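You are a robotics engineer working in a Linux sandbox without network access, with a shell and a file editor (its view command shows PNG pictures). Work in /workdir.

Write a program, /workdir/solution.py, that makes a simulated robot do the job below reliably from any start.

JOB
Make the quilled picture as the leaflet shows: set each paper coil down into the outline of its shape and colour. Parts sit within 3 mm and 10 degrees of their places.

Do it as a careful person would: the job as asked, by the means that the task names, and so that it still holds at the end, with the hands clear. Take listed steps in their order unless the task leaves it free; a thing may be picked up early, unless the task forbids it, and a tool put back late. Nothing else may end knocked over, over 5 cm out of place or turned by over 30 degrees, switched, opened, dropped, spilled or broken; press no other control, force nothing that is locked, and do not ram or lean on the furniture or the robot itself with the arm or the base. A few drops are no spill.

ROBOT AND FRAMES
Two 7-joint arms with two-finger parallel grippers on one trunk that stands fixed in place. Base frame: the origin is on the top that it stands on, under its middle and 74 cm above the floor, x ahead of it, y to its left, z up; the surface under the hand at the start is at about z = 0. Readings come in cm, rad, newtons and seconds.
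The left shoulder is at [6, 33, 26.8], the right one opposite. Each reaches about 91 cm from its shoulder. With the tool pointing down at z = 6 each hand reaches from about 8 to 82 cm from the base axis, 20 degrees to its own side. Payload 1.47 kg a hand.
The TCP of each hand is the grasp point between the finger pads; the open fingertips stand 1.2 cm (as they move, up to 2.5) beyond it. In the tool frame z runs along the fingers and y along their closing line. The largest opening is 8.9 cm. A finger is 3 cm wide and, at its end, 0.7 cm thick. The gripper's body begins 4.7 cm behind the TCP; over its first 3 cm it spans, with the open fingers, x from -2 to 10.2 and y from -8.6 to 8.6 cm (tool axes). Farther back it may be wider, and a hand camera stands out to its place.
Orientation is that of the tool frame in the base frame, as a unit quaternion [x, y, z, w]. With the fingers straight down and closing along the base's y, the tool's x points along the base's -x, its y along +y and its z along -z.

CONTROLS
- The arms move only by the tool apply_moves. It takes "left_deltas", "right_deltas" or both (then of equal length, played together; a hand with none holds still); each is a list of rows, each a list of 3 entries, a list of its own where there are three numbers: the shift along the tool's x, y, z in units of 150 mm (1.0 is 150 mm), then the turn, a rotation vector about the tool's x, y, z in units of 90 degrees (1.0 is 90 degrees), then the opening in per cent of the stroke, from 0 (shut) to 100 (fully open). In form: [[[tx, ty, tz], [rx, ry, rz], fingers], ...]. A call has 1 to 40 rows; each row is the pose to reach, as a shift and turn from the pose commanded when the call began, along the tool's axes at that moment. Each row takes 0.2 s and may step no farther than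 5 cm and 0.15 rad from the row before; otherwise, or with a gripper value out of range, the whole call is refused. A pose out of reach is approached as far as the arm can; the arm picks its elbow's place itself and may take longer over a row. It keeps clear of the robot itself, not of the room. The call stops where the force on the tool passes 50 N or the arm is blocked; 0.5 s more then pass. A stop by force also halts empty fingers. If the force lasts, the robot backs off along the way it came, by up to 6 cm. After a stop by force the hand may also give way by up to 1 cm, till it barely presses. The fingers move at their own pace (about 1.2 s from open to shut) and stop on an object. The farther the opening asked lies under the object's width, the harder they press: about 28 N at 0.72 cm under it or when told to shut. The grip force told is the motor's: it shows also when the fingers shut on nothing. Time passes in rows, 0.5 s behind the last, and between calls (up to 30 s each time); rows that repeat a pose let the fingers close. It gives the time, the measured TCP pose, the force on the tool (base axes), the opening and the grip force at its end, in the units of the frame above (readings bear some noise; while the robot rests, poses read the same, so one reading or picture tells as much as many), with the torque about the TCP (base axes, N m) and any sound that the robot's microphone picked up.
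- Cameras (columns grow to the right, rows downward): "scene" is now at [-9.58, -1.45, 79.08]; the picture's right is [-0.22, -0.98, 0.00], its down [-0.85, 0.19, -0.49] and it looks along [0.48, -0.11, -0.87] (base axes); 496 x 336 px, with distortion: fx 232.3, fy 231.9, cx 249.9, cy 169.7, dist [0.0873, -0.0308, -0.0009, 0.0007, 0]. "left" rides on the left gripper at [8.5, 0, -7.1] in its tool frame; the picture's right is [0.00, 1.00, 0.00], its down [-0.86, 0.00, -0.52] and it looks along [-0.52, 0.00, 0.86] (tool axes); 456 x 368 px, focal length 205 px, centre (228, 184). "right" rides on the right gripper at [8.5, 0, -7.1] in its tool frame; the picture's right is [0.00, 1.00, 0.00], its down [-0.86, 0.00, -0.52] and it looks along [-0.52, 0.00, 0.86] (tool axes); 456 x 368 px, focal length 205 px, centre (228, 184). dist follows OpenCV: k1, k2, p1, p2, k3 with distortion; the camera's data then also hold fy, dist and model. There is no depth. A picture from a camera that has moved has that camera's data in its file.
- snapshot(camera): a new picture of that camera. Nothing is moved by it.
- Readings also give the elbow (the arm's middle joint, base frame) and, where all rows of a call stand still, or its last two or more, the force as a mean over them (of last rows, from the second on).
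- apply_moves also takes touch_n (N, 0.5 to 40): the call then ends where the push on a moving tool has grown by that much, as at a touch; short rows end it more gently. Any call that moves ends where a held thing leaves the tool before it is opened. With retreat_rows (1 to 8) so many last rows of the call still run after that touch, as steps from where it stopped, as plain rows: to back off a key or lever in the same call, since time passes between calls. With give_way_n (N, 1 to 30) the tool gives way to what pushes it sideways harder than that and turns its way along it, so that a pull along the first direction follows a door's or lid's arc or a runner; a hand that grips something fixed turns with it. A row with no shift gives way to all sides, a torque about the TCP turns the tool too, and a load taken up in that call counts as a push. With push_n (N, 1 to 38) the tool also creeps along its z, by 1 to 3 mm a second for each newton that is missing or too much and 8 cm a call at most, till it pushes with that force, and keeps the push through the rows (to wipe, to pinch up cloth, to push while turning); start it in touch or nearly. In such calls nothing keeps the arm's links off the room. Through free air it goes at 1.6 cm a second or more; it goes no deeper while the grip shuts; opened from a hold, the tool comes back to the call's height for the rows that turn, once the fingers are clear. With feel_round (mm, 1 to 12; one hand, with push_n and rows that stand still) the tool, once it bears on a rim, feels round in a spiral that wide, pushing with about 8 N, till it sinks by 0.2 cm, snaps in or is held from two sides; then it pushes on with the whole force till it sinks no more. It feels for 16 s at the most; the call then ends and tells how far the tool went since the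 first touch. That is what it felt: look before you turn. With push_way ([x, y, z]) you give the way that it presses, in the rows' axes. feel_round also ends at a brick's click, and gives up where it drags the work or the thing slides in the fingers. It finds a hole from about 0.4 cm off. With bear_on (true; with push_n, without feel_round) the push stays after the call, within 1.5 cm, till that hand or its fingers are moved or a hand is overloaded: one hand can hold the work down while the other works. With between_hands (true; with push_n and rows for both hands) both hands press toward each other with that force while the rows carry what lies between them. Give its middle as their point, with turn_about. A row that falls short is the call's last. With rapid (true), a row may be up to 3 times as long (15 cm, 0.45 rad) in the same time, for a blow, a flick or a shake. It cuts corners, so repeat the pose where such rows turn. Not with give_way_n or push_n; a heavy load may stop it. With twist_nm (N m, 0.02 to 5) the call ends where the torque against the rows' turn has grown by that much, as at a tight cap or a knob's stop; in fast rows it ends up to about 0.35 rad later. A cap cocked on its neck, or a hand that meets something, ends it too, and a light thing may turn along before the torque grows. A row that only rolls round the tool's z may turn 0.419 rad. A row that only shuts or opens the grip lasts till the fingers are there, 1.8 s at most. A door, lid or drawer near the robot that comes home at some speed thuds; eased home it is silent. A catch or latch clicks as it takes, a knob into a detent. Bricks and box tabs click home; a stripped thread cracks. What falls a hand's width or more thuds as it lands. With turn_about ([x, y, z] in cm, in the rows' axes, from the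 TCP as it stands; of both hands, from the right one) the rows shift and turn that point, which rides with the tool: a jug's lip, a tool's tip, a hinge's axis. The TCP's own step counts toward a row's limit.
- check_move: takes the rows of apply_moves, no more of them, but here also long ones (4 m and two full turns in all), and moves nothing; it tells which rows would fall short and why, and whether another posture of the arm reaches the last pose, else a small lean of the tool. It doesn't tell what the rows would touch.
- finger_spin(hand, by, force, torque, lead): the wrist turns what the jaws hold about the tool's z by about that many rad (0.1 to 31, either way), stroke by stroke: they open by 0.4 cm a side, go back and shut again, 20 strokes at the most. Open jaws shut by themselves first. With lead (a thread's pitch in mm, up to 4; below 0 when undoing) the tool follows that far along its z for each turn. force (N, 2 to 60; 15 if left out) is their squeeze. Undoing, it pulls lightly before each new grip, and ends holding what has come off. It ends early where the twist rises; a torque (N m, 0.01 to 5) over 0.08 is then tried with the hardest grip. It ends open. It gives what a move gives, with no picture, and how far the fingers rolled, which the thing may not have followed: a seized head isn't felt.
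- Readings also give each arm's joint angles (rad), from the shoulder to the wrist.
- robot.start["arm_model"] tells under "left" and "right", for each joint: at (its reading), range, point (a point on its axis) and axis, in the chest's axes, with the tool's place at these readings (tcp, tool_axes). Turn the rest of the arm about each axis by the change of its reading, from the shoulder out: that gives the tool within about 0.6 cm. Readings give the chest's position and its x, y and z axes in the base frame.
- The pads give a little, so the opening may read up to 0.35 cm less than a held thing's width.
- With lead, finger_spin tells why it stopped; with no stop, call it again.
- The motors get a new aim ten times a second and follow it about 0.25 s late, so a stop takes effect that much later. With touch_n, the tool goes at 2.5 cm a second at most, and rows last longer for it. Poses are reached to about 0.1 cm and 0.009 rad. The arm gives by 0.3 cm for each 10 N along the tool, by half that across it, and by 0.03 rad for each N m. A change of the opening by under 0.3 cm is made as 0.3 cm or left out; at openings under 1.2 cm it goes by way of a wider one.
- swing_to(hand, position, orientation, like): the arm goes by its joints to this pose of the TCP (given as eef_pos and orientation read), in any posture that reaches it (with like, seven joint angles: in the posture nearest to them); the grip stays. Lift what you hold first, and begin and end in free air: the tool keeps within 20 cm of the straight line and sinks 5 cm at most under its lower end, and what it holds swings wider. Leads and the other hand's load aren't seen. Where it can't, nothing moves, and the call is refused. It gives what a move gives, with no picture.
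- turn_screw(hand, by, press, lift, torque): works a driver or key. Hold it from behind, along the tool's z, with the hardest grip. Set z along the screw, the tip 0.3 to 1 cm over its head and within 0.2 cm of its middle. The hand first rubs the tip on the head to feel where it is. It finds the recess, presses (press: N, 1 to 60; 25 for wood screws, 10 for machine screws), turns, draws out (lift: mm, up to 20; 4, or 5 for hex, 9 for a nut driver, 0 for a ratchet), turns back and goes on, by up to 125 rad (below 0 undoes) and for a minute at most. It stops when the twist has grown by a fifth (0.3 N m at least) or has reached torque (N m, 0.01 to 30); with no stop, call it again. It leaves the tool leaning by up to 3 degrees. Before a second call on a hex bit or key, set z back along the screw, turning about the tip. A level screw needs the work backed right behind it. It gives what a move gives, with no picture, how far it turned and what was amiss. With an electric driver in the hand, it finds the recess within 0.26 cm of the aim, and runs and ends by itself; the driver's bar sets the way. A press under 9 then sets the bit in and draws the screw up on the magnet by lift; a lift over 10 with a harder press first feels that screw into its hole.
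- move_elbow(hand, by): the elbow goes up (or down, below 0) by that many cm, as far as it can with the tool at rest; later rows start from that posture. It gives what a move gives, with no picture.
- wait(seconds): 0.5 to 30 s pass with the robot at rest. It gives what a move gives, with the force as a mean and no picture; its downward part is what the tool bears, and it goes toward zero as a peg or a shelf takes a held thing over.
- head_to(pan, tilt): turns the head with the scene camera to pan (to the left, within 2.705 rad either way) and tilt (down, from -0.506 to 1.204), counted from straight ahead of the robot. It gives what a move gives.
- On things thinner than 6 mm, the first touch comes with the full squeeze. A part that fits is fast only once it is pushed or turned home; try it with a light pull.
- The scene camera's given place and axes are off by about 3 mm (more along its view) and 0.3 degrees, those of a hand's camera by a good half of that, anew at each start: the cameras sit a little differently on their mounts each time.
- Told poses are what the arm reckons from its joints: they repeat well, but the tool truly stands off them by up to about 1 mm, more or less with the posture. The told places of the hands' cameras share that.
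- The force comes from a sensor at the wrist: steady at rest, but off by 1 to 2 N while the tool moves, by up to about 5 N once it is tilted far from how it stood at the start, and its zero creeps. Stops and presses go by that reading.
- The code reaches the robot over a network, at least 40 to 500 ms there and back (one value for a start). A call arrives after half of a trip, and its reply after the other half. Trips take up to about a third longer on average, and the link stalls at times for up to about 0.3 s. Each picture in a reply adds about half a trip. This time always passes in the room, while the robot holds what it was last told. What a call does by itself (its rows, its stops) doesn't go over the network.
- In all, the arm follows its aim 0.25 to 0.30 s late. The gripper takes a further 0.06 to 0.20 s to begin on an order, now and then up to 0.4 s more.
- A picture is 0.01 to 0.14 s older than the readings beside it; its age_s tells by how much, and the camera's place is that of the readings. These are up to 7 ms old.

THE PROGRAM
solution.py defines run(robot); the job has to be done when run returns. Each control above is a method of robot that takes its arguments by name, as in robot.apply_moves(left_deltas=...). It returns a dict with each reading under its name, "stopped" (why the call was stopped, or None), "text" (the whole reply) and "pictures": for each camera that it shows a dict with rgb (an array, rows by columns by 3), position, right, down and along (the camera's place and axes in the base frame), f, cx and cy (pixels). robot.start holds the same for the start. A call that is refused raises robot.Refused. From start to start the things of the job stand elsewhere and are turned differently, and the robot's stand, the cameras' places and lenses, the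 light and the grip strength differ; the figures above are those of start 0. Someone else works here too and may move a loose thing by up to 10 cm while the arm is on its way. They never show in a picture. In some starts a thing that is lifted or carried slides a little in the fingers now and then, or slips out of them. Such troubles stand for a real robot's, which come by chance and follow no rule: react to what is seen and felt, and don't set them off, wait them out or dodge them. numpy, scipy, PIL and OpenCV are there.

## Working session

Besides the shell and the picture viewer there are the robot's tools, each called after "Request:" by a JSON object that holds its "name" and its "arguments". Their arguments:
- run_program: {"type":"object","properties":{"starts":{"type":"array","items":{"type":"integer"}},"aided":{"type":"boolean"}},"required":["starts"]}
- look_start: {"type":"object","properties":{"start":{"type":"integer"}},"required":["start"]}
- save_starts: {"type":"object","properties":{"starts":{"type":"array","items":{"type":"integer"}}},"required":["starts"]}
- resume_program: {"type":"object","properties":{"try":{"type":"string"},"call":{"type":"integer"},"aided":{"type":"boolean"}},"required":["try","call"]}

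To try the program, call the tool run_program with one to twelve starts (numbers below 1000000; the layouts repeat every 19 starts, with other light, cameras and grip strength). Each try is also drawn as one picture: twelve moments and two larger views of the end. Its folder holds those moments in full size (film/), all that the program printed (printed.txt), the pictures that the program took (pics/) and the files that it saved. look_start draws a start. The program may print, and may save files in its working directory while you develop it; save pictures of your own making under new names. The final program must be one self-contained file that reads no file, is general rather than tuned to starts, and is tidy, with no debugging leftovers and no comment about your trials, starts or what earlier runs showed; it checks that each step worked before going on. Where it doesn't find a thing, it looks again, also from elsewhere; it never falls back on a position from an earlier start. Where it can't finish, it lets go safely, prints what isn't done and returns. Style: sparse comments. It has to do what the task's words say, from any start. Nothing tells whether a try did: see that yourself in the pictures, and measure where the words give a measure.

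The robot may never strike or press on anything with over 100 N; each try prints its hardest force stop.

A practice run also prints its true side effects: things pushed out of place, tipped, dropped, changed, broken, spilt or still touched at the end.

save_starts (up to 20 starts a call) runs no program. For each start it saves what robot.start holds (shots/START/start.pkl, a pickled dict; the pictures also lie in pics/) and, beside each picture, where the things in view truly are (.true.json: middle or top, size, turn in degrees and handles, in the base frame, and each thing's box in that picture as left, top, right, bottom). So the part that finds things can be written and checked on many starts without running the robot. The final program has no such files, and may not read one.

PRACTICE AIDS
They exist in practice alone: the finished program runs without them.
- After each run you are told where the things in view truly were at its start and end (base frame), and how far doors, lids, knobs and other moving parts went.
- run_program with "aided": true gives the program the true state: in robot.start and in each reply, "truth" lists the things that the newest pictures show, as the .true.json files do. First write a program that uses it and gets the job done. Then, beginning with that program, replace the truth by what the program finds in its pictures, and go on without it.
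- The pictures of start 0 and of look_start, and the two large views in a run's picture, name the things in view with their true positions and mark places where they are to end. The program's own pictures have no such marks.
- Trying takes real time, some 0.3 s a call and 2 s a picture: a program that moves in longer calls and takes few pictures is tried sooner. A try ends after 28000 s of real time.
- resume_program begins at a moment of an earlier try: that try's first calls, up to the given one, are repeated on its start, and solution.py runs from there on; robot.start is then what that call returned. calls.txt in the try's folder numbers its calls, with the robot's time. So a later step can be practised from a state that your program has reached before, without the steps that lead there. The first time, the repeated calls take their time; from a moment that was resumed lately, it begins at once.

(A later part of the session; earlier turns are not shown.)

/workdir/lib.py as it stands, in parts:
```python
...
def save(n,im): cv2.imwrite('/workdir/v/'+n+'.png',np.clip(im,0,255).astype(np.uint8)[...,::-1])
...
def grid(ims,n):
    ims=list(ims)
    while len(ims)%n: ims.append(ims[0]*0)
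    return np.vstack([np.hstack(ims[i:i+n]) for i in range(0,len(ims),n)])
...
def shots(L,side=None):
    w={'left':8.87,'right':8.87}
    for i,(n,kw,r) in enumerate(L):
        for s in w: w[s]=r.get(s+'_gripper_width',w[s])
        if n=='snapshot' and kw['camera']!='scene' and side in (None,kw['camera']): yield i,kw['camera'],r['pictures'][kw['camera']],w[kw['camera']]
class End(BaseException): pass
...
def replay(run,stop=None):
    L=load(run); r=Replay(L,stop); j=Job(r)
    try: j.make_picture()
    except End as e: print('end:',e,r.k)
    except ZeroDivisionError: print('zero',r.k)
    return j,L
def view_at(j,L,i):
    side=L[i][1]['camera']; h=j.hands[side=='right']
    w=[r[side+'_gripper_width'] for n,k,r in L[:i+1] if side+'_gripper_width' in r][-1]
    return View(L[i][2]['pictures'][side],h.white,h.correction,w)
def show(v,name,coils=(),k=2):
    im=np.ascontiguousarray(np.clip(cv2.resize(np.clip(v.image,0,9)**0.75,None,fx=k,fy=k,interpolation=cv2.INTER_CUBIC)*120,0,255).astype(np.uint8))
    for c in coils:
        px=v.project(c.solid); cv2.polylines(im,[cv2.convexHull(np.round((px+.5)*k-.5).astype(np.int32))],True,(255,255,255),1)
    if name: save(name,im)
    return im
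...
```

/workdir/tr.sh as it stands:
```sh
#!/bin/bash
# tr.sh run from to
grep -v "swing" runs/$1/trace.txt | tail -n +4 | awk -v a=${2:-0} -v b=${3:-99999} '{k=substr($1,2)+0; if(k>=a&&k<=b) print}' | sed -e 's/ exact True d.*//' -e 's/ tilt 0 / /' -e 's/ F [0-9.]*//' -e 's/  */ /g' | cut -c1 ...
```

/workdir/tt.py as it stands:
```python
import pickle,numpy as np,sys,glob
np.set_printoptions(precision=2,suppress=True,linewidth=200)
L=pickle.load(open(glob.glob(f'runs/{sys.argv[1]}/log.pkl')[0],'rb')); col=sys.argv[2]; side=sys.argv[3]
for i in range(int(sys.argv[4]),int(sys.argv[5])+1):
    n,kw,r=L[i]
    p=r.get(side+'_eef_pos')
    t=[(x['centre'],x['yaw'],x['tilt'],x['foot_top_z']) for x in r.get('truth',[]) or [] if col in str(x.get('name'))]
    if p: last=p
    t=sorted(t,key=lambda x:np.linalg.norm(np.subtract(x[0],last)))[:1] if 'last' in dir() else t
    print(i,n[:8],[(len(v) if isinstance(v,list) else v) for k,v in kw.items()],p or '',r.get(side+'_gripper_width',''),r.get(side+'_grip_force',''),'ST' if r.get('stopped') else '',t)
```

Request:
{"name": "run_program", "arguments": {"starts": [23,25,34,20,24,26,27,28,29,30,32,33], "aided": true}}

```text
start 23: the program ran to its end; ended at 1516 s after 994 calls; force stops 0; side effects: none; picture: runs/026_start23/film.png
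truly, at the start (base frame, cm): framed quilling board middle [29.9, 5.7, 1.6], turned -91.0 degrees; brown round coil middle [33.9, 39.5, 1.3], turned -94.0 degrees; orange petal coil middle [26.0, -28.2, 1.3], turned 113.0 degrees; yellow petal coil middle [38.8, 24.3, 1.3], turned -116.0 degrees; orange petal coil middle [40.6, 32.2, 1.3], turned 106.0 degrees; yellow petal coil middle [28.0, 26.7, 1.3], turned 43.0 degrees; orange petal coil middle [32.9, -21.1, 1.3], turned 89.0 degrees; yellow petal coil middle [32.8, -28.3, 1.3], turned -82.0 degrees; orange petal coil middle [26.7, -15.5, 1.3], turned 125.0 degrees; yellow petal coil middle [43.8, 6.3, 1.3], turned 101.0 degrees; green leaf coil middle [43.8, 13.8, 1.3], turned 102.0 degrees; green leaf coil middle [20.2, 32.5, 1.3], turned -72.0 degrees; purple oval coil middle [39.7, -21.2, 1.3], turned 67.0 degrees; blue wing coil middle [18.0, -26.2, 1.3], turned 66.0 degrees; blue wing coil middle [33.4, -15.6, 1.3], turned -62.0 degrees; pink wing coil middle [33.8, 32.3, 1.3], turned -105.0 degrees
truly, at the end (base frame, cm): framed quilling board middle [30.0, 5.6, 1.6], turned -91.0 degrees; brown round coil middle [32.1, 10.4, 2.9], turned -123.0 degrees; orange petal coil middle [28.3, 9.0, 2.9], turned -159.0 degrees; yellow petal coil middle [30.4, 6.7, 2.9], turned -113.0 degrees; orange petal coil middle [35.8, 11.9, 2.9], turned 23.0 degrees; yellow petal coil middle [33.7, 14.1, 2.9], turned 67.0 degrees; orange petal coil middle [30.5, 14.1, 2.9], turned 111.0 degrees; yellow petal coil middle [35.6, 8.8, 2.9], turned -24.0 degrees; orange petal coil middle [33.5, 6.7, 2.9], turned -68.0 degrees; yellow petal coil middle [28.4, 12.0, 2.9], turned 157.0 degrees; green leaf coil middle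 [23.5, 13.4, 2.9], turned 74.0 degrees; green leaf coil middle [23.3, 7.4, 2.9], turned -76.0 degrees; purple oval coil middle [33.9, -1.1, 2.9], turned 164.0 degrees; blue wing coil middle [36.0, 1.2, 2.9], turned 46.0 degrees; blue wing coil middle [34.5, -4.1, 2.9], turned -78.0 degrees; pink wing coil middle [31.6, -2.8, 2.9], turned -144.0 degrees
[86 149s] STOP apply_moves stopped in row 7 (right hand): the held thing left the tool; the commanded pose is now the measured one
[474 765s] STOP apply_moves stopped in row 4 (left hand): the held thing left the tool; the commanded pose is now the measured one
Stopped early: Stuck('time limit')
Not done, these outlines are still empty: red, red
{'EXAMINE': 2, 'LOST': 2, 'MISS': 83, 'NOT SEATED': 1, 'SLID': 3, 'set_down': 22, '] swing': 5, 'UNSEEN': 1} sim 1516s cpu 57s calls 995

start 25: the program ran to its end; ended at 640 s after 418 calls; force stops 0; side effects: none; picture: runs/026_start25/film.png
truly, at the start (base frame, cm): framed quilling board middle [34.5, 1.0, 1.6], turned -90.0 degrees; brown round coil middle [37.9, 34.9, 1.3], turned -93.0 degrees; orange petal coil middle [31.1, -32.9, 1.3], turned 114.0 degrees; yellow petal coil middle [44.7, 20.5, 1.3], turned -70.0 degrees; orange petal coil middle [44.7, 27.7, 1.3], turned 107.0 degrees; yellow petal coil middle [31.1, 20.5, 1.3], turned -95.0 degrees; orange petal coil middle [37.9, -25.7, 1.3], turned 90.0 degrees; yellow petal coil middle [37.9, -32.9, 1.3], turned -81.0 degrees; orange petal coil middle [46.8, -20.6, 1.3], turned -152.0 degrees; yellow petal coil middle [31.1, -18.5, 1.3], turned -87.0 degrees; green leaf coil middle [40.2, 21.3, 1.3], turned 91.0 degrees; green leaf coil middle [24.3, 27.7, 1.3], turned -71.0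 degrees; purple oval coil middle [44.7, -25.7, 1.3], turned 68.0 degrees; blue wing coil middle [8.1, -17.2, 0.8], turned -87.0 degrees; blue wing coil middle [36.5, -20.3, 1.3], turned -31.0 degrees; pink wing coil middle [37.9, 27.7, 1.3], turned -104.0 degrees
truly, at the end (base frame, cm): framed quilling board middle [34.5, 1.0, 1.6], turned -90.0 degrees; brown round coil middle [36.6, 5.8, 2.9], turned 177.0 degrees; orange petal coil middle [32.8, 4.3, 2.9], turned -157.0 degrees; yellow petal coil middle [38.0, 9.5, 2.9], turned 68.0 degrees; orange petal coil middle [40.2, 7.3, 2.9], turned 23.0 degrees; yellow petal coil middle [32.8, 7.3, 2.9], turned 157.0 degrees; orange petal coil middle [35.0, 9.5, 2.9], turned 113.0 degrees; yellow petal coil middle [40.2, 4.3, 2.9], turned -23.0 degrees; orange petal coil middle [38.0, 2.1, 2.9], turned -67.0 degrees; yellow petal coil middle [34.9, 2.1, 2.9], turned -112.0 degrees; green leaf coil middle [27.9, 8.8, 2.9], turned 76.0 degrees; green leaf coil middle [27.9, 2.6, 2.9], turned 103.0 degrees; purple oval coil middle [38.5, -5.6, 2.9], turned 166.0 degrees; blue wing coil middle [39.2, -8.6, 2.9], turned -78.0 degrees; blue wing coil middle [40.6, -3.3, 2.9], turned 47.0 degrees; pink wing coil middle [37.4, -3.0, 2.9], turned 112.0 degrees
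All coils sit in their outlines.
{'MISS': 1, 'NOT SEATED': 1, 'SLID': 2, 'set_down': 5, '] swing': 2} sim 640s cpu 25s calls 419

start 34: the program ran to its end; ended at 626 s after 416 calls; force stops 0; side effects: none; picture: runs/026_start34/film.png
truly, at the start (base frame, cm): framed quilling board middle [34.5, -4.0, 1.6], turned -90.0 degrees; brown round coil middle [37.9, 29.9, 1.3], turned -93.0 degrees; orange petal coil middle [31.1, -37.9, 1.3], turned 114.0 degrees; yellow petal coil middle [45.8, 17.0, 1.3], turned 3.0 degrees; orange petal coil middle [44.7, 22.7, 1.3], turned 107.0 degrees; yellow petal coil middle [30.5, 16.5, 1.3], turned -63.0 degrees; orange petal coil middle [37.9, -30.7, 1.3], turned 90.0 degrees; yellow petal coil middle [37.9, -37.9, 1.3], turned -81.0 degrees; orange petal coil middle [47.9, -18.3, 1.3], turned -94.0 degrees; yellow petal coil middle [32.6, -21.5, 1.3], turned 166.0 degrees; green leaf coil middle [36.6, 16.5, 1.3], turned -33.0 degrees; green leaf coil middle [24.3, 22.7, 1.3], turned -71.0 degrees; purple oval coil middle [44.7, -30.7, 1.3], turned 68.0 degrees; blue wing coil middle [22.6, -39.8, 1.3], turned 98.0 degrees; blue wing coil middle [41.0, -25.0, 1.3], turned -116.0 degrees; pink wing coil middle [37.9, 22.7, 1.3], turned -104.0 degrees
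truly, at the end (base frame, cm): framed quilling board middle [34.5, -4.0, 1.6], turned -90.0 degrees; brown round coil middle [36.5, 0.8, 2.9], turned -77.0 degrees; orange petal coil middle [38.0, -2.9, 2.9], turned -67.0 degrees; yellow petal coil middle [38.0, 4.4, 2.9], turned 68.0 degrees; orange petal coil middle [35.0, 4.5, 2.9], turned 113.0 degrees; yellow petal coil middle [34.9, -2.9, 2.9], turned -112.0 degrees; orange petal coil middle [32.8, -0.7, 2.9], turned -157.0 degrees; yellow petal coil middle [40.2, -0.7, 2.9], turned -22.0 degrees; orange petal coil middle [40.2, 2.4, 2.9], turned 23.0 degrees; yellow petal coil middle [32.8, 2.3, 2.9], turned 157.0 degrees; green leaf coil middle [27.9, -2.3, 2.9], turned -75.0 degrees; green leaf coil middle [27.9, 3.7, 2.9], turned -105.0 degrees; purple oval coil middle [38.6, -10.6, 2.9], turned 164.0 degrees; blue wing coil middle [40.6, -8.3, 2.9], turned 47.0 degrees; blue wing coil middle [39.2, -13.7, 2.9], turned -78.0 degrees; pink wing coil middle [36.3, -12.3, 2.9], turned -143.0 degrees
All coils sit in their outlines.
{'EXAMINE': 1, 'MISS': 1, 'set_down': 5, '] swing': 4} sim 626s cpu 29s calls 417

start 20: the program ran to its end; ended at 651 s after 415 calls; force stops 0; side effects: none; picture: runs/026_start20/film.png
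truly, at the start (base frame, cm): framed quilling board middle [35.4, 7.0, 1.6], turned -90.0 degrees; brown round coil middle [39.0, 40.9, 1.3], turned -94.0 degrees; orange petal coil middle [31.7, -26.8, 1.3], turned 113.0 degrees; yellow petal coil middle [49.4, 20.1, 1.3], turned 114.0 degrees; orange petal coil middle [45.8, 33.6, 1.3], turned 107.0 degrees; yellow petal coil middle [32.1, 26.6, 1.3], turned -96.0 degrees; orange petal coil middle [38.5, -19.7, 1.3], turned 89.0 degrees; yellow petal coil middle [38.5, -26.9, 1.3], turned -82.0 degrees; orange petal coil middle [45.4, -12.6, 1.3], turned 68.0 degrees; yellow petal coil middle [31.8, -12.4, 1.3], turned -88.0 degrees; green leaf coil middle [38.9, 26.5, 1.3], turned 78.0 degrees; green leaf coil middle [25.4, 33.8, 1.3], turned -71.0 degrees; purple oval coil middle [45.3, -19.8, 1.3], turned 68.0 degrees; blue wing coil middle [13.4, -23.6, 0.8], turned 24.0 degrees; blue wing coil middle [37.2, -14.4, 1.3], turned -60.0 degrees; pink wing coil middle [39.0, 33.7, 1.3], turned -104.0 degrees
truly, at the end (base frame, cm): framed quilling board middle [35.4, 7.0, 1.6], turned -90.0 degrees; brown round coil middle [37.4, 11.8, 2.9], turned 176.0 degrees; orange petal coil middle [33.7, 10.3, 2.9], turned -158.0 degrees; yellow petal coil middle [38.9, 15.5, 2.9], turned 67.0 degrees; orange petal coil middle [41.1, 13.3, 2.9], turned 22.0 degrees; yellow petal coil middle [33.7, 13.3, 2.9], turned 157.0 degrees; orange petal coil middle [38.9, 8.2, 2.9], turned -68.0 degrees; yellow petal coil middle [41.1, 10.3, 2.9], turned -23.0 degrees; orange petal coil middle [36.0, 15.5, 2.9], turned 112.0 degrees; yellow petal coil middle [35.8, 8.2, 2.9], turned -113.0 degrees; green leaf coil middle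 [28.8, 14.7, 2.9], turned 75.0 degrees; green leaf coil middle [28.8, 8.8, 2.9], turned 103.0 degrees; purple oval coil middle [39.3, 0.4, 2.9], turned 164.0 degrees; blue wing coil middle [41.5, 2.6, 2.9], turned 48.0 degrees; blue wing coil middle [40.0, -2.6, 2.9], turned -78.0 degrees; pink wing coil middle [37.1, -1.2, 2.9], turned -143.0 degrees
All coils sit in their outlines.
{'EXAMINE': 2, 'set_down': 5, '] swing': 2} sim 651s cpu 33s calls 416

start 24: the program ran to its end; ended at 595 s after 398 calls; force stops 0; side effects: none; picture: runs/026_start24/film.png
truly, at the start (base frame, cm): framed quilling board middle [33.8, -2.7, 1.6], turned -91.0 degrees; brown round coil middle [37.8, 31.1, 1.3], turned -94.0 degrees; orange petal coil middle [29.8, -36.5, 1.3], turned 113.0 degrees; yellow petal coil middle [47.7, 15.6, 1.3], turned -95.0 degrees; orange petal coil middle [44.4, 23.8, 1.3], turned 106.0 degrees; yellow petal coil middle [30.7, 16.8, 1.3], turned -96.0 degrees; orange petal coil middle [36.7, -29.5, 1.3], turned 89.0 degrees; yellow petal coil middle [36.6, -36.7, 1.3], turned -82.0 degrees; orange petal coil middle [42.3, -19.8, 1.3], turned 10.0 degrees; yellow petal coil middle [33.8, -22.8, 1.3], turned 14.0 degrees; green leaf coil middle [37.5, 16.7, 1.3], turned 78.0 degrees; green leaf coil middle [24.0, 24.2, 1.3], turned -72.0 degrees; purple oval coil middle [43.5, -29.6, 1.3], turned 67.0 degrees; blue wing coil middle [20.7, -22.0, 1.3], turned -106.0 degrees; blue wing coil middle [47.2, -11.0, 1.3], turned -103.0 degrees; pink wing coil middle [37.6, 23.9, 1.3], turned -105.0 degrees
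truly, at the end (base frame, cm): framed quilling board middle [33.8, -2.7, 1.6], turned -91.0 degrees; brown round coil middle [35.8, 2.1, 2.9], turned 174.0 degrees; orange petal coil middle [34.4, 5.7, 2.9], turned 111.0 degrees; yellow petal coil middle [32.2, 3.6, 2.9], turned 157.0 degrees; orange petal coil middle [39.6, 3.5, 2.9], turned 21.0 degrees; yellow petal coil middle [34.2, -1.6, 2.9], turned -114.0 degrees; orange petal coil middle [32.1, 0.7, 2.9], turned -158.0 degrees; yellow petal coil middle [39.5, 0.5, 2.9], turned -23.0 degrees; orange petal coil middle [37.3, -1.6, 2.9], turned -68.0 degrees; yellow petal coil middle [37.4, 5.8, 2.9], turned 67.0 degrees; green leaf coil middle [27.3, 5.1, 2.9], turned 74.0 degrees; green leaf coil middle [27.2, -0.9, 2.9], turned 103.0 degrees; purple oval coil middle [37.7, -9.4, 2.9], turned 164.0 degrees; blue wing coil middle [39.8, -7.1, 2.9], turned 47.0 degrees; blue wing coil middle [38.3, -12.5, 2.9], turned -78.0 degrees; pink wing coil middle [35.4, -11.1, 2.9], turned -144.0 degrees
All coils sit in their outlines.
{'EXAMINE': 1, 'set_down': 4, '] swing': 1} sim 594s cpu 29s calls 399

start 26: the program ran to its end; ended at 567 s after 369 calls; force stops 0; side effects: none; picture: runs/026_start26/film.png
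truly, at the start (base frame, cm): framed quilling board middle [35.3, -15.1, 1.6], turned -90.0 degrees; brown round coil middle [38.7, 18.8, 1.3], turned -93.0 degrees; orange petal coil middle [31.9, -49.0, 1.3], turned 114.0 degrees; yellow petal coil middle [48.4, 5.4, 1.3], turned 49.0 degrees; orange petal coil middle [45.5, 11.6, 1.3], turned 107.0 degrees; yellow petal coil middle [31.9, 4.4, 1.3], turned -95.0 degrees; orange petal coil middle [38.7, -41.8, 1.3], turned 90.0 degrees; yellow petal coil middle [38.7, -49.0, 1.3], turned -81.0 degrees; orange petal coil middle [47.4, -33.4, 1.3], turned 153.0 degrees; yellow petal coil middle [31.9, -34.6, 1.3], turned -87.0 degrees; green leaf coil middle [38.7, 2.5, 1.3], turned -73.0 degrees; green leaf coil middle [25.1, 11.6, 1.3], turned -71.0 degrees; purple oval coil middle [45.5, -41.8, 1.3], turned 68.0 degrees; blue wing coil middle [25.5, -43.9, 1.3], turned -56.0 degrees; blue wing coil middle [38.7, -34.6, 1.3], turned 108.0 degrees; pink wing coil middle [38.7, 11.6, 1.3], turned -104.0 degrees
truly, at the end (base frame, cm): framed quilling board middle [35.3, -15.1, 1.6], turned -90.0 degrees; brown round coil middle [37.3, -10.3, 2.9], turned -103.0 degrees; orange petal coil middle [35.8, -6.6, 2.9], turned 113.0 degrees; yellow petal coil middle [38.8, -6.6, 2.9], turned 67.0 degrees; orange petal coil middle [41.0, -8.8, 2.9], turned 23.0 degrees; yellow petal coil middle [33.6, -8.7, 2.9], turned 157.0 degrees; orange petal coil middle [33.6, -11.8, 2.9], turned -157.0 degrees; yellow petal coil middle [35.8, -13.9, 2.9], turned -112.0 degrees; orange petal coil middle [38.8, -14.0, 2.9], turned -68.0 degrees; yellow petal coil middle [41.0, -11.7, 2.9], turned -21.0 degrees; green leaf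 coil middle [28.7, -7.4, 2.9], turned -105.0 degrees; green leaf coil middle [28.7, -13.4, 2.9], turned -75.0 degrees; purple oval coil middle [39.3, -21.6, 2.9], turned 165.0 degrees; blue wing coil middle [40.0, -24.7, 2.9], turned -77.0 degrees; blue wing coil middle [41.5, -19.4, 2.9], turned 47.0 degrees; pink wing coil middle [37.1, -23.4, 2.9], turned -143.0 degrees
All coils sit in their outlines.
{'EXAMINE': 1, 'SLID': 1, 'set_down': 2, '] swing': 3} sim 567s cpu 22s calls 370

start 27: the program ran to its end; ended at 788 s after 468 calls; force stops 0; side effects: none; picture: runs/026_start27/film.png
truly, at the start (base frame, cm): framed quilling board middle [34.5, 6.0, 1.6], turned -90.0 degrees; brown round coil middle [37.9, 39.9, 1.3], turned -93.0 degrees; orange petal coil middle [31.1, -27.9, 1.3], turned 114.0 degrees; yellow petal coil middle [47.8, 16.0, 1.3], turned -102.0 degrees; orange petal coil middle [44.7, 32.7, 1.3], turned 107.0 degrees; yellow petal coil middle [30.2, 22.6, 1.3], turned 16.0 degrees; orange petal coil middle [37.9, -20.7, 1.3], turned 90.0 degrees; yellow petal coil middle [37.9, -27.9, 1.3], turned -81.0 degrees; orange petal coil middle [46.7, -14.2, 1.3], turned 113.0 degrees; yellow petal coil middle [31.1, -13.5, 1.3], turned -87.0 degrees; green leaf coil middle [41.7, 27.2, 1.3], turned -37.0 degrees; green leaf coil middle [24.3, 32.7, 1.3], turned -71.0 degrees; purple oval coil middle [44.7, -20.7, 1.3], turned 68.0 degrees; blue wing coil middle [22.9, -22.8, 1.3], turned 68.0 degrees; blue wing coil middle [37.9, -13.5, 1.3], turned 109.0 degrees; pink wing coil middle [37.9, 32.7, 1.3], turned -104.0 degrees
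truly, at the end (base frame, cm): framed quilling board middle [34.5, 6.0, 1.6], turned -90.0 degrees; brown round coil middle [36.5, 10.8, 2.9], turned 177.0 degrees; orange petal coil middle [38.1, 7.2, 2.9], turned -67.0 degrees; yellow petal coil middle [32.8, 12.4, 2.9], turned 157.0 degrees; orange petal coil middle [40.2, 12.4, 2.9], turned 22.0 degrees; yellow petal coil middle [38.1, 14.5, 2.9], turned 68.0 degrees; orange petal coil middle [35.0, 14.5, 2.9], turned 112.0 degrees; yellow petal coil middle [40.2, 9.3, 2.9], turned -23.0 degrees; orange petal coil middle [32.9, 9.4, 2.9], turned -158.0 degrees; yellow petal coil middle [35.0, 7.2, 2.9], turned -113.0 degrees; green leaf coil middle [27.9, 13.7, 2.9], turned -105.0 degrees; green leaf coil middle [27.9, 7.7, 2.9], turned -75.0 degrees; purple oval coil middle [38.6, -0.6, 2.9], turned 165.0 degrees; blue wing coil middle [40.7, 1.7, 2.9], turned 48.0 degrees; blue wing coil middle [39.2, -3.5, 2.9], turned -77.0 degrees; pink wing coil middle [36.3, -2.3, 2.9], turned -143.0 degrees
All coils sit in their outlines.
{'MISS': 3, 'NOT SEATED': 3, 'SLID': 3, 'set_down': 8, '] swing': 1} sim 788s cpu 32s calls 469

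start 28: the program ran to its end; ended at 631 s after 434 calls; force stops 0; side effects: none; picture: runs/026_start28/film.png
truly, at the start (base frame, cm): framed quilling board middle [34.5, 5.9, 1.6], turned -89.0 degrees; brown round coil middle [37.1, 39.9, 1.3], turned -92.0 degrees; orange petal coil middle [31.9, -28.0, 1.3], turned 115.0 degrees; yellow petal coil middle [47.5, 21.7, 1.3], turned 66.0 degrees; orange petal coil middle [44.1, 32.9, 1.3], turned 109.0 degrees; yellow petal coil middle [30.6, 25.3, 1.3], turned -94.0 degrees; orange petal coil middle [38.5, -20.7, 1.3], turned 91.0 degrees; yellow petal coil middle [38.7, -27.9, 1.3], turned -80.0 degrees; orange petal coil middle [48.2, -15.2, 1.3], turned 150.0 degrees; yellow petal coil middle [32.7, -12.6, 1.3], turned -69.0 degrees; green leaf coil middle [37.4, 25.5, 1.3], turned 80.0 degrees; green leaf coil middle [23.7, 32.4, 1.3], turned -70.0 degrees; purple oval coil middle [45.3, -20.5, 1.3], turned 70.0 degrees; blue wing coil middle [24.2, -26.5, 1.3], turned -28.0 degrees; blue wing coil middle [40.6, -15.8, 1.3], turned 2.0 degrees; pink wing coil middle [37.3, 32.7, 1.3], turned -102.0 degrees
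truly, at the end (base frame, cm): framed quilling board middle [34.5, 5.9, 1.6], turned -89.0 degrees; brown round coil middle [36.4, 10.8, 2.9], turned 159.0 degrees; orange petal coil middle [32.7, 9.2, 2.9], turned -157.0 degrees; yellow petal coil middle [32.7, 12.2, 2.9], turned 158.0 degrees; orange petal coil middle [34.8, 14.4, 2.9], turned 114.0 degrees; yellow petal coil middle [34.9, 7.0, 2.9], turned -111.0 degrees; orange petal coil middle [40.0, 12.4, 2.9], turned 24.0 degrees; yellow petal coil middle [37.8, 14.5, 2.9], turned 69.0 degrees; orange petal coil middle [38.1, 7.2, 2.9], turned -66.0 degrees; yellow petal coil middle [40.1, 9.4, 2.9], turned -19.0 degrees; green leaf coil middle [27.7, 13.5, 2.9], turned 76.0 degrees; green leaf coil middle [27.9, 7.5, 2.9], turned 106.0 degrees; purple oval coil middle [38.7, -0.6, 2.9], turned 167.0 degrees; blue wing coil middle [39.4, -3.5, 2.9], turned -76.0 degrees; blue wing coil middle [40.8, 1.7, 2.9], turned 48.0 degrees; pink wing coil middle [37.5, 2.0, 2.9], turned 114.0 degrees
All coils sit in their outlines.
{'MISS': 8, 'set_down': 4, '] swing': 5} sim 630s cpu 29s calls 435

start 29: the program ran to its end; ended at 567 s after 423 calls; force stops 0; side effects: none; picture: runs/026_start29/film.png
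truly, at the start (base frame, cm): framed quilling board middle [29.7, -11.7, 1.6], turned -90.0 degrees; brown round coil middle [33.3, 22.2, 1.3], turned -94.0 degrees; orange petal coil middle [26.1, -45.6, 1.3], turned 113.0 degrees; yellow petal coil middle [36.7, 6.0, 1.3], turned 131.0 degrees; orange petal coil middle [40.1, 14.9, 1.3], turned 107.0 degrees; yellow petal coil middle [26.4, 7.8, 1.3], turned -96.0 degrees; orange petal coil middle [33.0, -38.4, 1.3], turned 89.0 degrees; yellow petal coil middle [32.9, -45.6, 1.3], turned -81.0 degrees; orange petal coil middle [37.5, -29.4, 1.3], turned -100.0 degrees; yellow petal coil middle [26.2, -31.2, 1.3], turned -88.0 degrees; green leaf coil middle [31.7, 6.2, 1.3], turned 100.0 degrees; green leaf coil middle [19.7, 15.0, 1.3], turned -71.0 degrees; purple oval coil middle [39.8, -38.5, 1.3], turned 68.0 degrees; blue wing coil middle [16.7, -37.0, 1.3], turned -102.0 degrees; blue wing coil middle [33.0, -31.2, 1.3], turned 108.0 degrees; pink wing coil middle [33.3, 15.0, 1.3], turned -104.0 degrees
truly, at the end (base frame, cm): framed quilling board middle [29.7, -11.7, 1.6], turned -90.0 degrees; brown round coil middle [31.8, -6.9, 2.9], turned -124.0 degrees; orange petal coil middle [30.3, -3.2, 2.9], turned 112.0 degrees; yellow petal coil middle [28.1, -5.3, 2.9], turned 157.0 degrees; orange petal coil middle [35.4, -5.4, 2.9], turned 22.0 degrees; yellow petal coil middle [30.2, -10.6, 2.9], turned -113.0 degrees; orange petal coil middle [28.1, -8.4, 2.9], turned -158.0 degrees; yellow petal coil middle [35.5, -8.4, 2.9], turned -22.0 degrees; orange petal coil middle [33.2, -10.7, 2.9], turned -68.0 degrees; yellow petal coil middle [33.3, -3.3, 2.9], turned 67.0 degrees; green leaf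 coil middle [23.1, -9.9, 2.9], turned 105.0 degrees; green leaf coil middle [23.1, -4.0, 2.9], turned -105.0 degrees; purple oval coil middle [33.7, -18.3, 2.9], turned 165.0 degrees; blue wing coil middle [34.4, -21.4, 2.9], turned -75.0 degrees; blue wing coil middle [35.8, -16.1, 2.9], turned 47.0 degrees; pink wing coil middle [31.5, -20.0, 2.9], turned -143.0 degrees
All coils sit in their outlines.
{'MISS': 1, 'NOT SEATED': 1, 'SLID': 1, 'set_down': 5, '] swing': 3} sim 567s cpu 27s calls 424

start 30: the program ran to its end; ended at 611 s after 417 calls; force stops 0; side effects: none; picture: runs/026_start30/film.png
truly, at the start (base frame, cm): framed quilling board middle [34.7, -7.3, 1.6], turned -91.0 degrees; brown round coil middle [38.8, 26.5, 1.3], turned -94.0 degrees; orange petal coil middle [30.6, -41.1, 1.3], turned 113.0 degrees; yellow petal coil middle [47.2, 8.9, 1.3], turned 21.0 degrees; orange petal coil middle [45.4, 19.2, 1.3], turned 106.0 degrees; yellow petal coil middle [31.7, 12.3, 1.3], turned -96.0 degrees; orange petal coil middle [37.6, -34.0, 1.3], turned 89.0 degrees; yellow petal coil middle [37.4, -41.2, 1.3], turned -82.0 degrees; orange petal coil middle [47.3, -23.8, 1.3], turned -23.0 degrees; yellow petal coil middle [30.9, -26.7, 1.3], turned -88.0 degrees; green leaf coil middle [40.3, 11.5, 1.3], turned -92.0 degrees; green leaf coil middle [25.0, 19.6, 1.3], turned -72.0 degrees; purple oval coil middle [44.4, -34.2, 1.3], turned 67.0 degrees; blue wing coil middle [25.7, -30.6, 1.3], turned -129.0 degrees; blue wing coil middle [42.6, -29.2, 1.3], turned -151.0 degrees; pink wing coil middle [38.6, 19.3, 1.3], turned -105.0 degrees
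truly, at the end (base frame, cm): framed quilling board middle [34.7, -7.3, 1.6], turned -91.0 degrees; brown round coil middle [36.8, -2.5, 2.9], turned 174.0 degrees; orange petal coil middle [35.3, 1.2, 2.9], turned 111.0 degrees; yellow petal coil middle [38.4, 1.1, 2.9], turned 66.0 degrees; orange petal coil middle [40.5, -1.1, 2.9], turned 20.0 degrees; yellow petal coil middle [33.0, -0.9, 2.9], turned 156.0 degrees; orange petal coil middle [33.1, -4.0, 2.9], turned -159.0 degrees; yellow petal coil middle [35.2, -6.2, 2.9], turned -113.0 degrees; orange petal coil middle [38.3, -6.3, 2.9], turned -69.0 degrees; yellow petal coil middle [40.4, -4.1, 2.9], turned -24.0 degrees; green leaf coil middle [28.2, 0.5, 2.9], turned -106.0 degrees; green leaf coil middle [28.1, -5.5, 2.9], turned -76.0 degrees; purple oval coil middle [38.6, -14.0, 2.9], turned 164.0 degrees; blue wing coil middle [40.7, -11.7, 2.9], turned 49.0 degrees; blue wing coil middle [39.2, -16.9, 2.9], turned -78.0 degrees; pink wing coil middle [36.3, -15.6, 2.9], turned -144.0 degrees
All coils sit in their outlines.
{'MISS': 3, 'NOT SEATED': 2, 'SLID': 2, 'set_down': 4, '] swing': 2} sim 611s cpu 25s calls 418

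start 32: the program ran to its end; ended at 518 s after 379 calls; force stops 0; side effects: none; picture: runs/026_start32/film.png
truly, at the start (base frame, cm): framed quilling board middle [34.7, -6.7, 1.6], turned 5.0 degrees; brown round coil middle [38.0, 29.8, 1.3], turned -93.0 degrees; orange petal coil middle [31.8, -38.1, 1.3], turned 114.0 degrees; yellow petal coil middle [37.8, 10.3, 1.3], turned 13.0 degrees; orange petal coil middle [44.9, 22.6, 1.3], turned 108.0 degrees; yellow petal coil middle [31.6, 16.6, 1.3], turned 133.0 degrees; orange petal coil middle [38.5, -30.8, 1.3], turned 90.0 degrees; yellow petal coil middle [38.6, -38.0, 1.3], turned -81.0 degrees; orange petal coil middle [45.4, -22.6, 1.3], turned 65.0 degrees; yellow petal coil middle [31.7, -23.7, 1.3], turned -87.0 degrees; green leaf coil middle [39.9, 16.2, 1.3], turned 80.0 degrees; green leaf coil middle [24.5, 22.5, 1.3], turned -71.0 degrees; purple oval coil middle [45.3, -30.8, 1.3], turned 69.0 degrees; blue wing coil middle [26.8, -42.2, 1.3], turned 53.0 degrees; blue wing coil middle [38.5, -23.6, 1.3], turned 109.0 degrees; pink wing coil middle [38.1, 22.6, 1.3], turned -103.0 degrees
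truly, at the end (base frame, cm): framed quilling board middle [34.7, -6.7, 1.6], turned 5.0 degrees; brown round coil middle [29.7, -5.2, 2.9], turned 153.0 degrees; orange petal coil middle [26.2, -7.0, 2.9], turned -152.0 degrees; yellow petal coil middle [28.6, -9.0, 2.9], turned -107.0 degrees; orange petal coil middle [33.3, -3.3, 2.9], turned 28.0 degrees; yellow petal coil middle [26.0, -4.0, 2.9], turned 163.0 degrees; orange petal coil middle [31.6, -8.7, 2.9], turned -62.0 degrees; yellow petal coil middle [31.0, -1.4, 2.9], turned 73.0 degrees; orange petal coil middle [27.9, -1.5, 2.9], turned 118.0 degrees; yellow petal coil middle [33.6, -6.3, 2.9], turned -15.0 degrees; green leaf coil middle [33.6, -13.3, 2.9], turned 20.0 degrees; green leaf coil middle [27.7, -14.0, 2.9], turned -10.0 degrees; purple oval coil middle [40.9, -2.1, 2.9], turned 80.0 degrees; blue wing coil middle [43.9, -1.1, 2.9], turned 18.0 degrees; blue wing coil middle [38.5, -0.2, 2.9], turned 143.0 degrees; pink wing coil middle [38.5, -3.3, 2.9], turned -151.0 degrees
All coils sit in their outlines.
{'NOT SEATED': 1, 'SLID': 1, 'set_down': 3, '] swing': 2} sim 518s cpu 22s calls 380

start 33: the program ran to its end; ended at 523 s after 401 calls; force stops 0; side effects: none; picture: runs/026_start33/film.png
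truly, at the start (base frame, cm): framed quilling board middle [34.6, -7.3, 1.6], turned -91.0 degrees; brown round coil middle [38.4, 26.6, 1.3], turned -94.0 degrees; orange petal coil middle [30.8, -41.1, 1.3], turned 113.0 degrees; yellow petal coil middle [45.0, 12.1, 1.3], turned -71.0 degrees; orange petal coil middle [45.1, 19.3, 1.3], turned 107.0 degrees; yellow petal coil middle [31.4, 12.3, 1.3], turned -96.0 degrees; orange petal coil middle [37.7, -34.0, 1.3], turned 89.0 degrees; yellow petal coil middle [37.6, -41.2, 1.3], turned -82.0 degrees; orange petal coil middle [48.3, -2.8, 1.3], turned -82.0 degrees; yellow petal coil middle [31.0, -26.7, 1.3], turned -88.0 degrees; green leaf coil middle [39.5, 9.7, 1.3], turned -71.0 degrees; green leaf coil middle [24.7, 19.6, 1.3], turned -72.0 degrees; purple oval coil middle [44.5, -34.1, 1.3], turned 68.0 degrees; blue wing coil middle [25.5, -29.6, 1.3], turned -113.0 degrees; blue wing coil middle [36.8, -23.7, 1.3], turned -150.0 degrees; pink wing coil middle [38.3, 19.4, 1.3], turned -104.0 degrees
truly, at the end (base frame, cm): framed quilling board middle [34.6, -7.3, 1.6], turned -91.0 degrees; brown round coil middle [36.7, -2.5, 2.9], turned -124.0 degrees; orange petal coil middle [35.2, 1.2, 2.9], turned 112.0 degrees; yellow petal coil middle [33.1, -0.9, 2.9], turned 157.0 degrees; orange petal coil middle [40.4, -1.1, 2.9], turned 22.0 degrees; yellow petal coil middle [35.2, -6.1, 2.9], turned -113.0 degrees; orange petal coil middle [33.0, -4.0, 2.9], turned -158.0 degrees; yellow petal coil middle [38.2, 1.2, 2.9], turned 68.0 degrees; orange petal coil middle [38.2, -6.2, 2.9], turned -68.0 degrees; yellow petal coil middle [40.4, -4.1, 2.9], turned -22.0 degrees; green leaf coil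 middle [28.2, 0.5, 2.9], turned -106.0 degrees; green leaf coil middle [28.1, -5.5, 2.9], turned -76.0 degrees; purple oval coil middle [38.6, -14.0, 2.9], turned 165.0 degrees; blue wing coil middle [40.7, -11.7, 2.9], turned 48.0 degrees; blue wing coil middle [39.2, -16.9, 2.9], turned -77.0 degrees; pink wing coil middle [36.3, -15.6, 2.9], turned -143.0 degrees
All coils sit in their outlines.
{'EXAMINE': 1, 'MISS': 1, 'SLID': 2, 'set_down': 4, '] swing': 2} sim 523s cpu 27s calls 402
```

```bash
cd /workdir; head -3 runs/026_start23/trace.txt | cut -c1-200; head -3 runs/025_start23/trace.txt | cut -c1-200; grep "insert\|grip\|LOST\|UNSEEN" runs/026_start23/trace.txt | sed -e 's/ [0-9]*s\]/]/' -e 's/insert \(True\|False\) [a-z]* dz//' -e 's/ MISS//' -e 's/grip True \([a-z]*\) \([a-z]*\) at.*turn \([-0-9]*\).*exact \([A-Za-z]*\).*/\n\1 \2 \3 \4/' -e 's/ at \[[^]]*\]//' | tr '\n' ' ' | sed 's/\(left\|right\)/\n\1/g' | sed 's/ \[[0-9]*\] */ /2g'; echo; grep -B1 -A1 MISS runs/026_start28/trace.txt | cut -c1-150
```

```text
[31 56s] prepare board [29.84  5.8 ] -91.0 tray [29.99  5.66] -1.0 coils 19 ye(38,23) ye(44,5) pu(40,-21) bl(34,-16) ye(29,28) gr(44,14) pi(34,32) or(26,-14) gr(20,32) re(20,26) pi(26,-20) br(34,39) o
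    left [ 2.36  0.83 -0.29  0.   -0.01 -0.  ] [199.63 188.7  173.34]
    right [-0.94 -0.29 -1.31 -0.04 -0.01 -0.  ] [194.48 188.41 174.44]
[31 56s] prepare board [29.84  5.79] -91.0 tray [30.    5.63] -1.0 coils 19 ye(38,23) ye(44,5) pu(40,-21) bl(34,-16) ye(29,28) gr(44,14) or(26,-14) gr(20,32) re(20,26) pi(26,-20) br(34,39) or(40,33) p
    left [ 2.33  1.01 -0.29  0.   -0.01 -0.  ] [199.72 187.87 172.64]
    right [-0.99 -0.35 -1.41 -0.04 -0.01 -0.  ] [194.33 188.19 173.69]
[40]  
left brown 100 True [44]  -0.09 
left orange 106 True [59]  -0.00 
right orange -97 True [85]  
right orange -21 True [100] still_holds LOST [27.5   0.92  9.59] 
right orange -34 False [120]  
right orange 55 True [124]  0.00 
right orange 62 True [149]  
right orange 14 True [153]  0.03 
right orange 95 False [180]  
right orange 45 True [184]  0.02 
right yellow 93 True [199]  -0.02 
left yellow 56 True [217]  0.06 
left yellow 78 True [232]  0.01 
left yellow -46 True [247]  0.07 
left yellow 20 True [267]  0.02 
left green -49 True [282]  0.02 see_board UNSEEN 
left green -72 False [309]  
left green -46 True [313]  0.01 
right purple -132 True [329]  0.03 
right blue -93 True [344]  0.01 
right pink -104 True [361]  0.01 
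left pink 79 True [379]  -0.03 
right blue 21 False [408]  
right blue 28 True [412]  0.00 
right red -4 False [439]  
right red 11 True [443]  0.04 
left red 2 False [471]  
left red 16 True [474]  0.96 still_holds LOST [25.83  1.71  9.45] 
left red -1 False [505]  
left red -11 True [508]  1.56 1.55 1.54 1.54 1.53 1.53 1.52 
left red 19 True [550]  1.56 1.58 1.57 1.59 1.58 1.58 1.57 
left red -11 True [592]  1.61 1.64 1.66 1.64 1.60 1.65 1.63 
left red -41 True [634]  1.60 1.60 1.58 1.60 1.59 1.59 1.61 
left red -41 True [676]  1.58 1.60 1.59 1.59 1.60 1.62 1.61 
left red -41 True [718]  1.61 1.58 1.58 1.59 1.61 1.61 1.61 
left red -41 True [760]  1.60 1.58 1.60 1.60 1.62 1.60 1.59 
left red -41 True [802]  1.58 1.56 1.55 1.58 1.59 1.57 1.58 
left red -41 True [844]  1.61 1.62 1.60 1.62 1.58 1.57 1.60 
left red -41 True [886]  1.62 1.59 1.59 1.59 1.60 1.60 1.60 
left red -41 True [928]  1.59 1.59 1.61 1.60 1.58 1.59 1.58 
left red -41 True [970]  1.60 1.58 1.61 1.59 1.61 
[237 351s] grip True right blue at [ 41.29 -15.72   1.3 ] tilt 0 sc 0.96 cost 0.0 lean 0 turn -25 w 2.10/2.08 F 17.3 exact True d [-0.56 -0.07  0.2  -
[241 358s] insert False blue dz 0.37 at [41.21  2.34] MISS
[246 365s] insert False blue dz 0.33 at [41.16  2.29] MISS
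[251 372s] insert False blue dz 0.32 at [41.18  2.4 ] MISS
[256 380s] insert True blue dz 0.00 at [41.28  2.29]
--
[394 571s] grip True right red at [ 25.22 -16.63   1.3 ] tilt 0 sc 0.98 cost 0.0 lean 0 turn -10 w 1.68/1.68 F 16.4 exact True d [-0.43 -0.38 -0.4   0
[398 578s] insert False red dz 0.37 at [29.48 -3.98] MISS
[403 585s] insert False red dz 0.43 at [29.48 -3.91] MISS
[408 592s] insert False red dz 0.40 at [29.54 -3.98] MISS
[413 599s] insert False red dz 0.37 at [29.4  -3.98] MISS
[418 606s] insert False red dz 0.41 at [29.48 -4.05] MISS
[423 614s] insert True red dz -0.01 at [29.49 -4.  ]
```

```bash
cd /workdir; W=170 ./tr.sh 026_start23 436 512; python3 tt.py 026_start23 red left 470 484 | cut -c1-150; cat > t75.py <<'E'
from lib import *
j,L=replay('026_start23',500)
ims=[]
for i in range(466,500):
    if L[i][0]=='snapshot':
        v=view_at(j,L,i); im=show(v,None,[c for c in j.table.coils],1); cv2.putText(im,f'{i}',(5,20),0,0.6,(255,255,255)); ims.append(im)
save('a',grid(ims,4))
E
python3 t75.py
```

```text
[439 709s] grip True right red at [ 21.64 -15.18 1.3 ] sc 0.99 cost 0.0 lean 0 turn 11 w 1.68/1.67
[443 716s] insert True red dz 0.04 at [24.29 -4.22]
[457 738s] grip True left red at [27.01 32.38 1.3 ] sc 0.96 cost 0.1 lean 4 turn 2 w 1.68/1.67 exact False d [-1.46 0.16 -0.91 0.01 0.62 0.02]
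[462 748s] set_down left [28.52 26.72 7.77] lean 0
[471 758s] grip True left red at [28.49 26.72 1.3 ] sc 0.89 cost 0.0 lean 0 turn 16 w 1.68/1.67
[474 765s] STOP apply_moves stopped in row 4 (left hand): the held thing left the tool; the commanded pose is now the measured one
[474 765s] insert False red dz 0.96 at [25.88 1.7 ] MISS
[482 777s] locate red NONE
[482 777s] examine EXAMINE red [25.8 1.68 7.7 ]
[482 777s] still_holds LOST [25.83 1.71 9.45]
[491 790s] grip True left red at [20.07 25.29 1.3 ] sc 0.99 cost 0.2 lean 14 turn -1 w 1.68/1.67 exact False d [-0.73 0.6 -0.27 -0.24 -0.42 -0.06]
[496 801s] set_down left [29.28 24.59 7.83] lean 17
[505 810s] grip True left red at [28.36 25.1 1.3 ] sc 0.90 cost 0.0 lean 0 turn -11 w 1.68/1.67
[508 816s] insert False red dz 1.56 at [25.91 1.73] MISS
[512 821s] insert False red dz 1.55 at [26. 1.66] MISS
470 apply_mo [3] [28.48, 26.72, 7.82] 1.67 21.8  []
471 snapshot ['left']     []
472 apply_mo [14, False] [25.98, 1.71, 7.77] 1.67 21.9  []
473 snapshot ['left']     []
474 apply_mo [4, 5] [25.86, 1.82, 6.35] 1.29 0.1 ST []
475 apply_mo [3] [25.9, 1.83, 7.53] 1.29 0.1  []
476 apply_mo [3, False] [25.77, 1.72, 7.71] 1.29 0.0  []
477 apply_mo [6, True] [25.87, 1.69, 9.6] 7.0 0.1  []
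478 snapshot ['left']     []
479 apply_mo [9, True] [25.68, 1.75, 9.46] 7.0 0.0  []
480 snapshot ['left']     []
481 apply_mo [9, True] [25.8, 1.76, 9.47] 7.0 0.1  []
482 snapshot ['left']     []
483 check_mo [7]     []
484 apply_mo [7, True] [21.19, 24.62, 7.94] 2.72 0.1  []
end: stop 500
```

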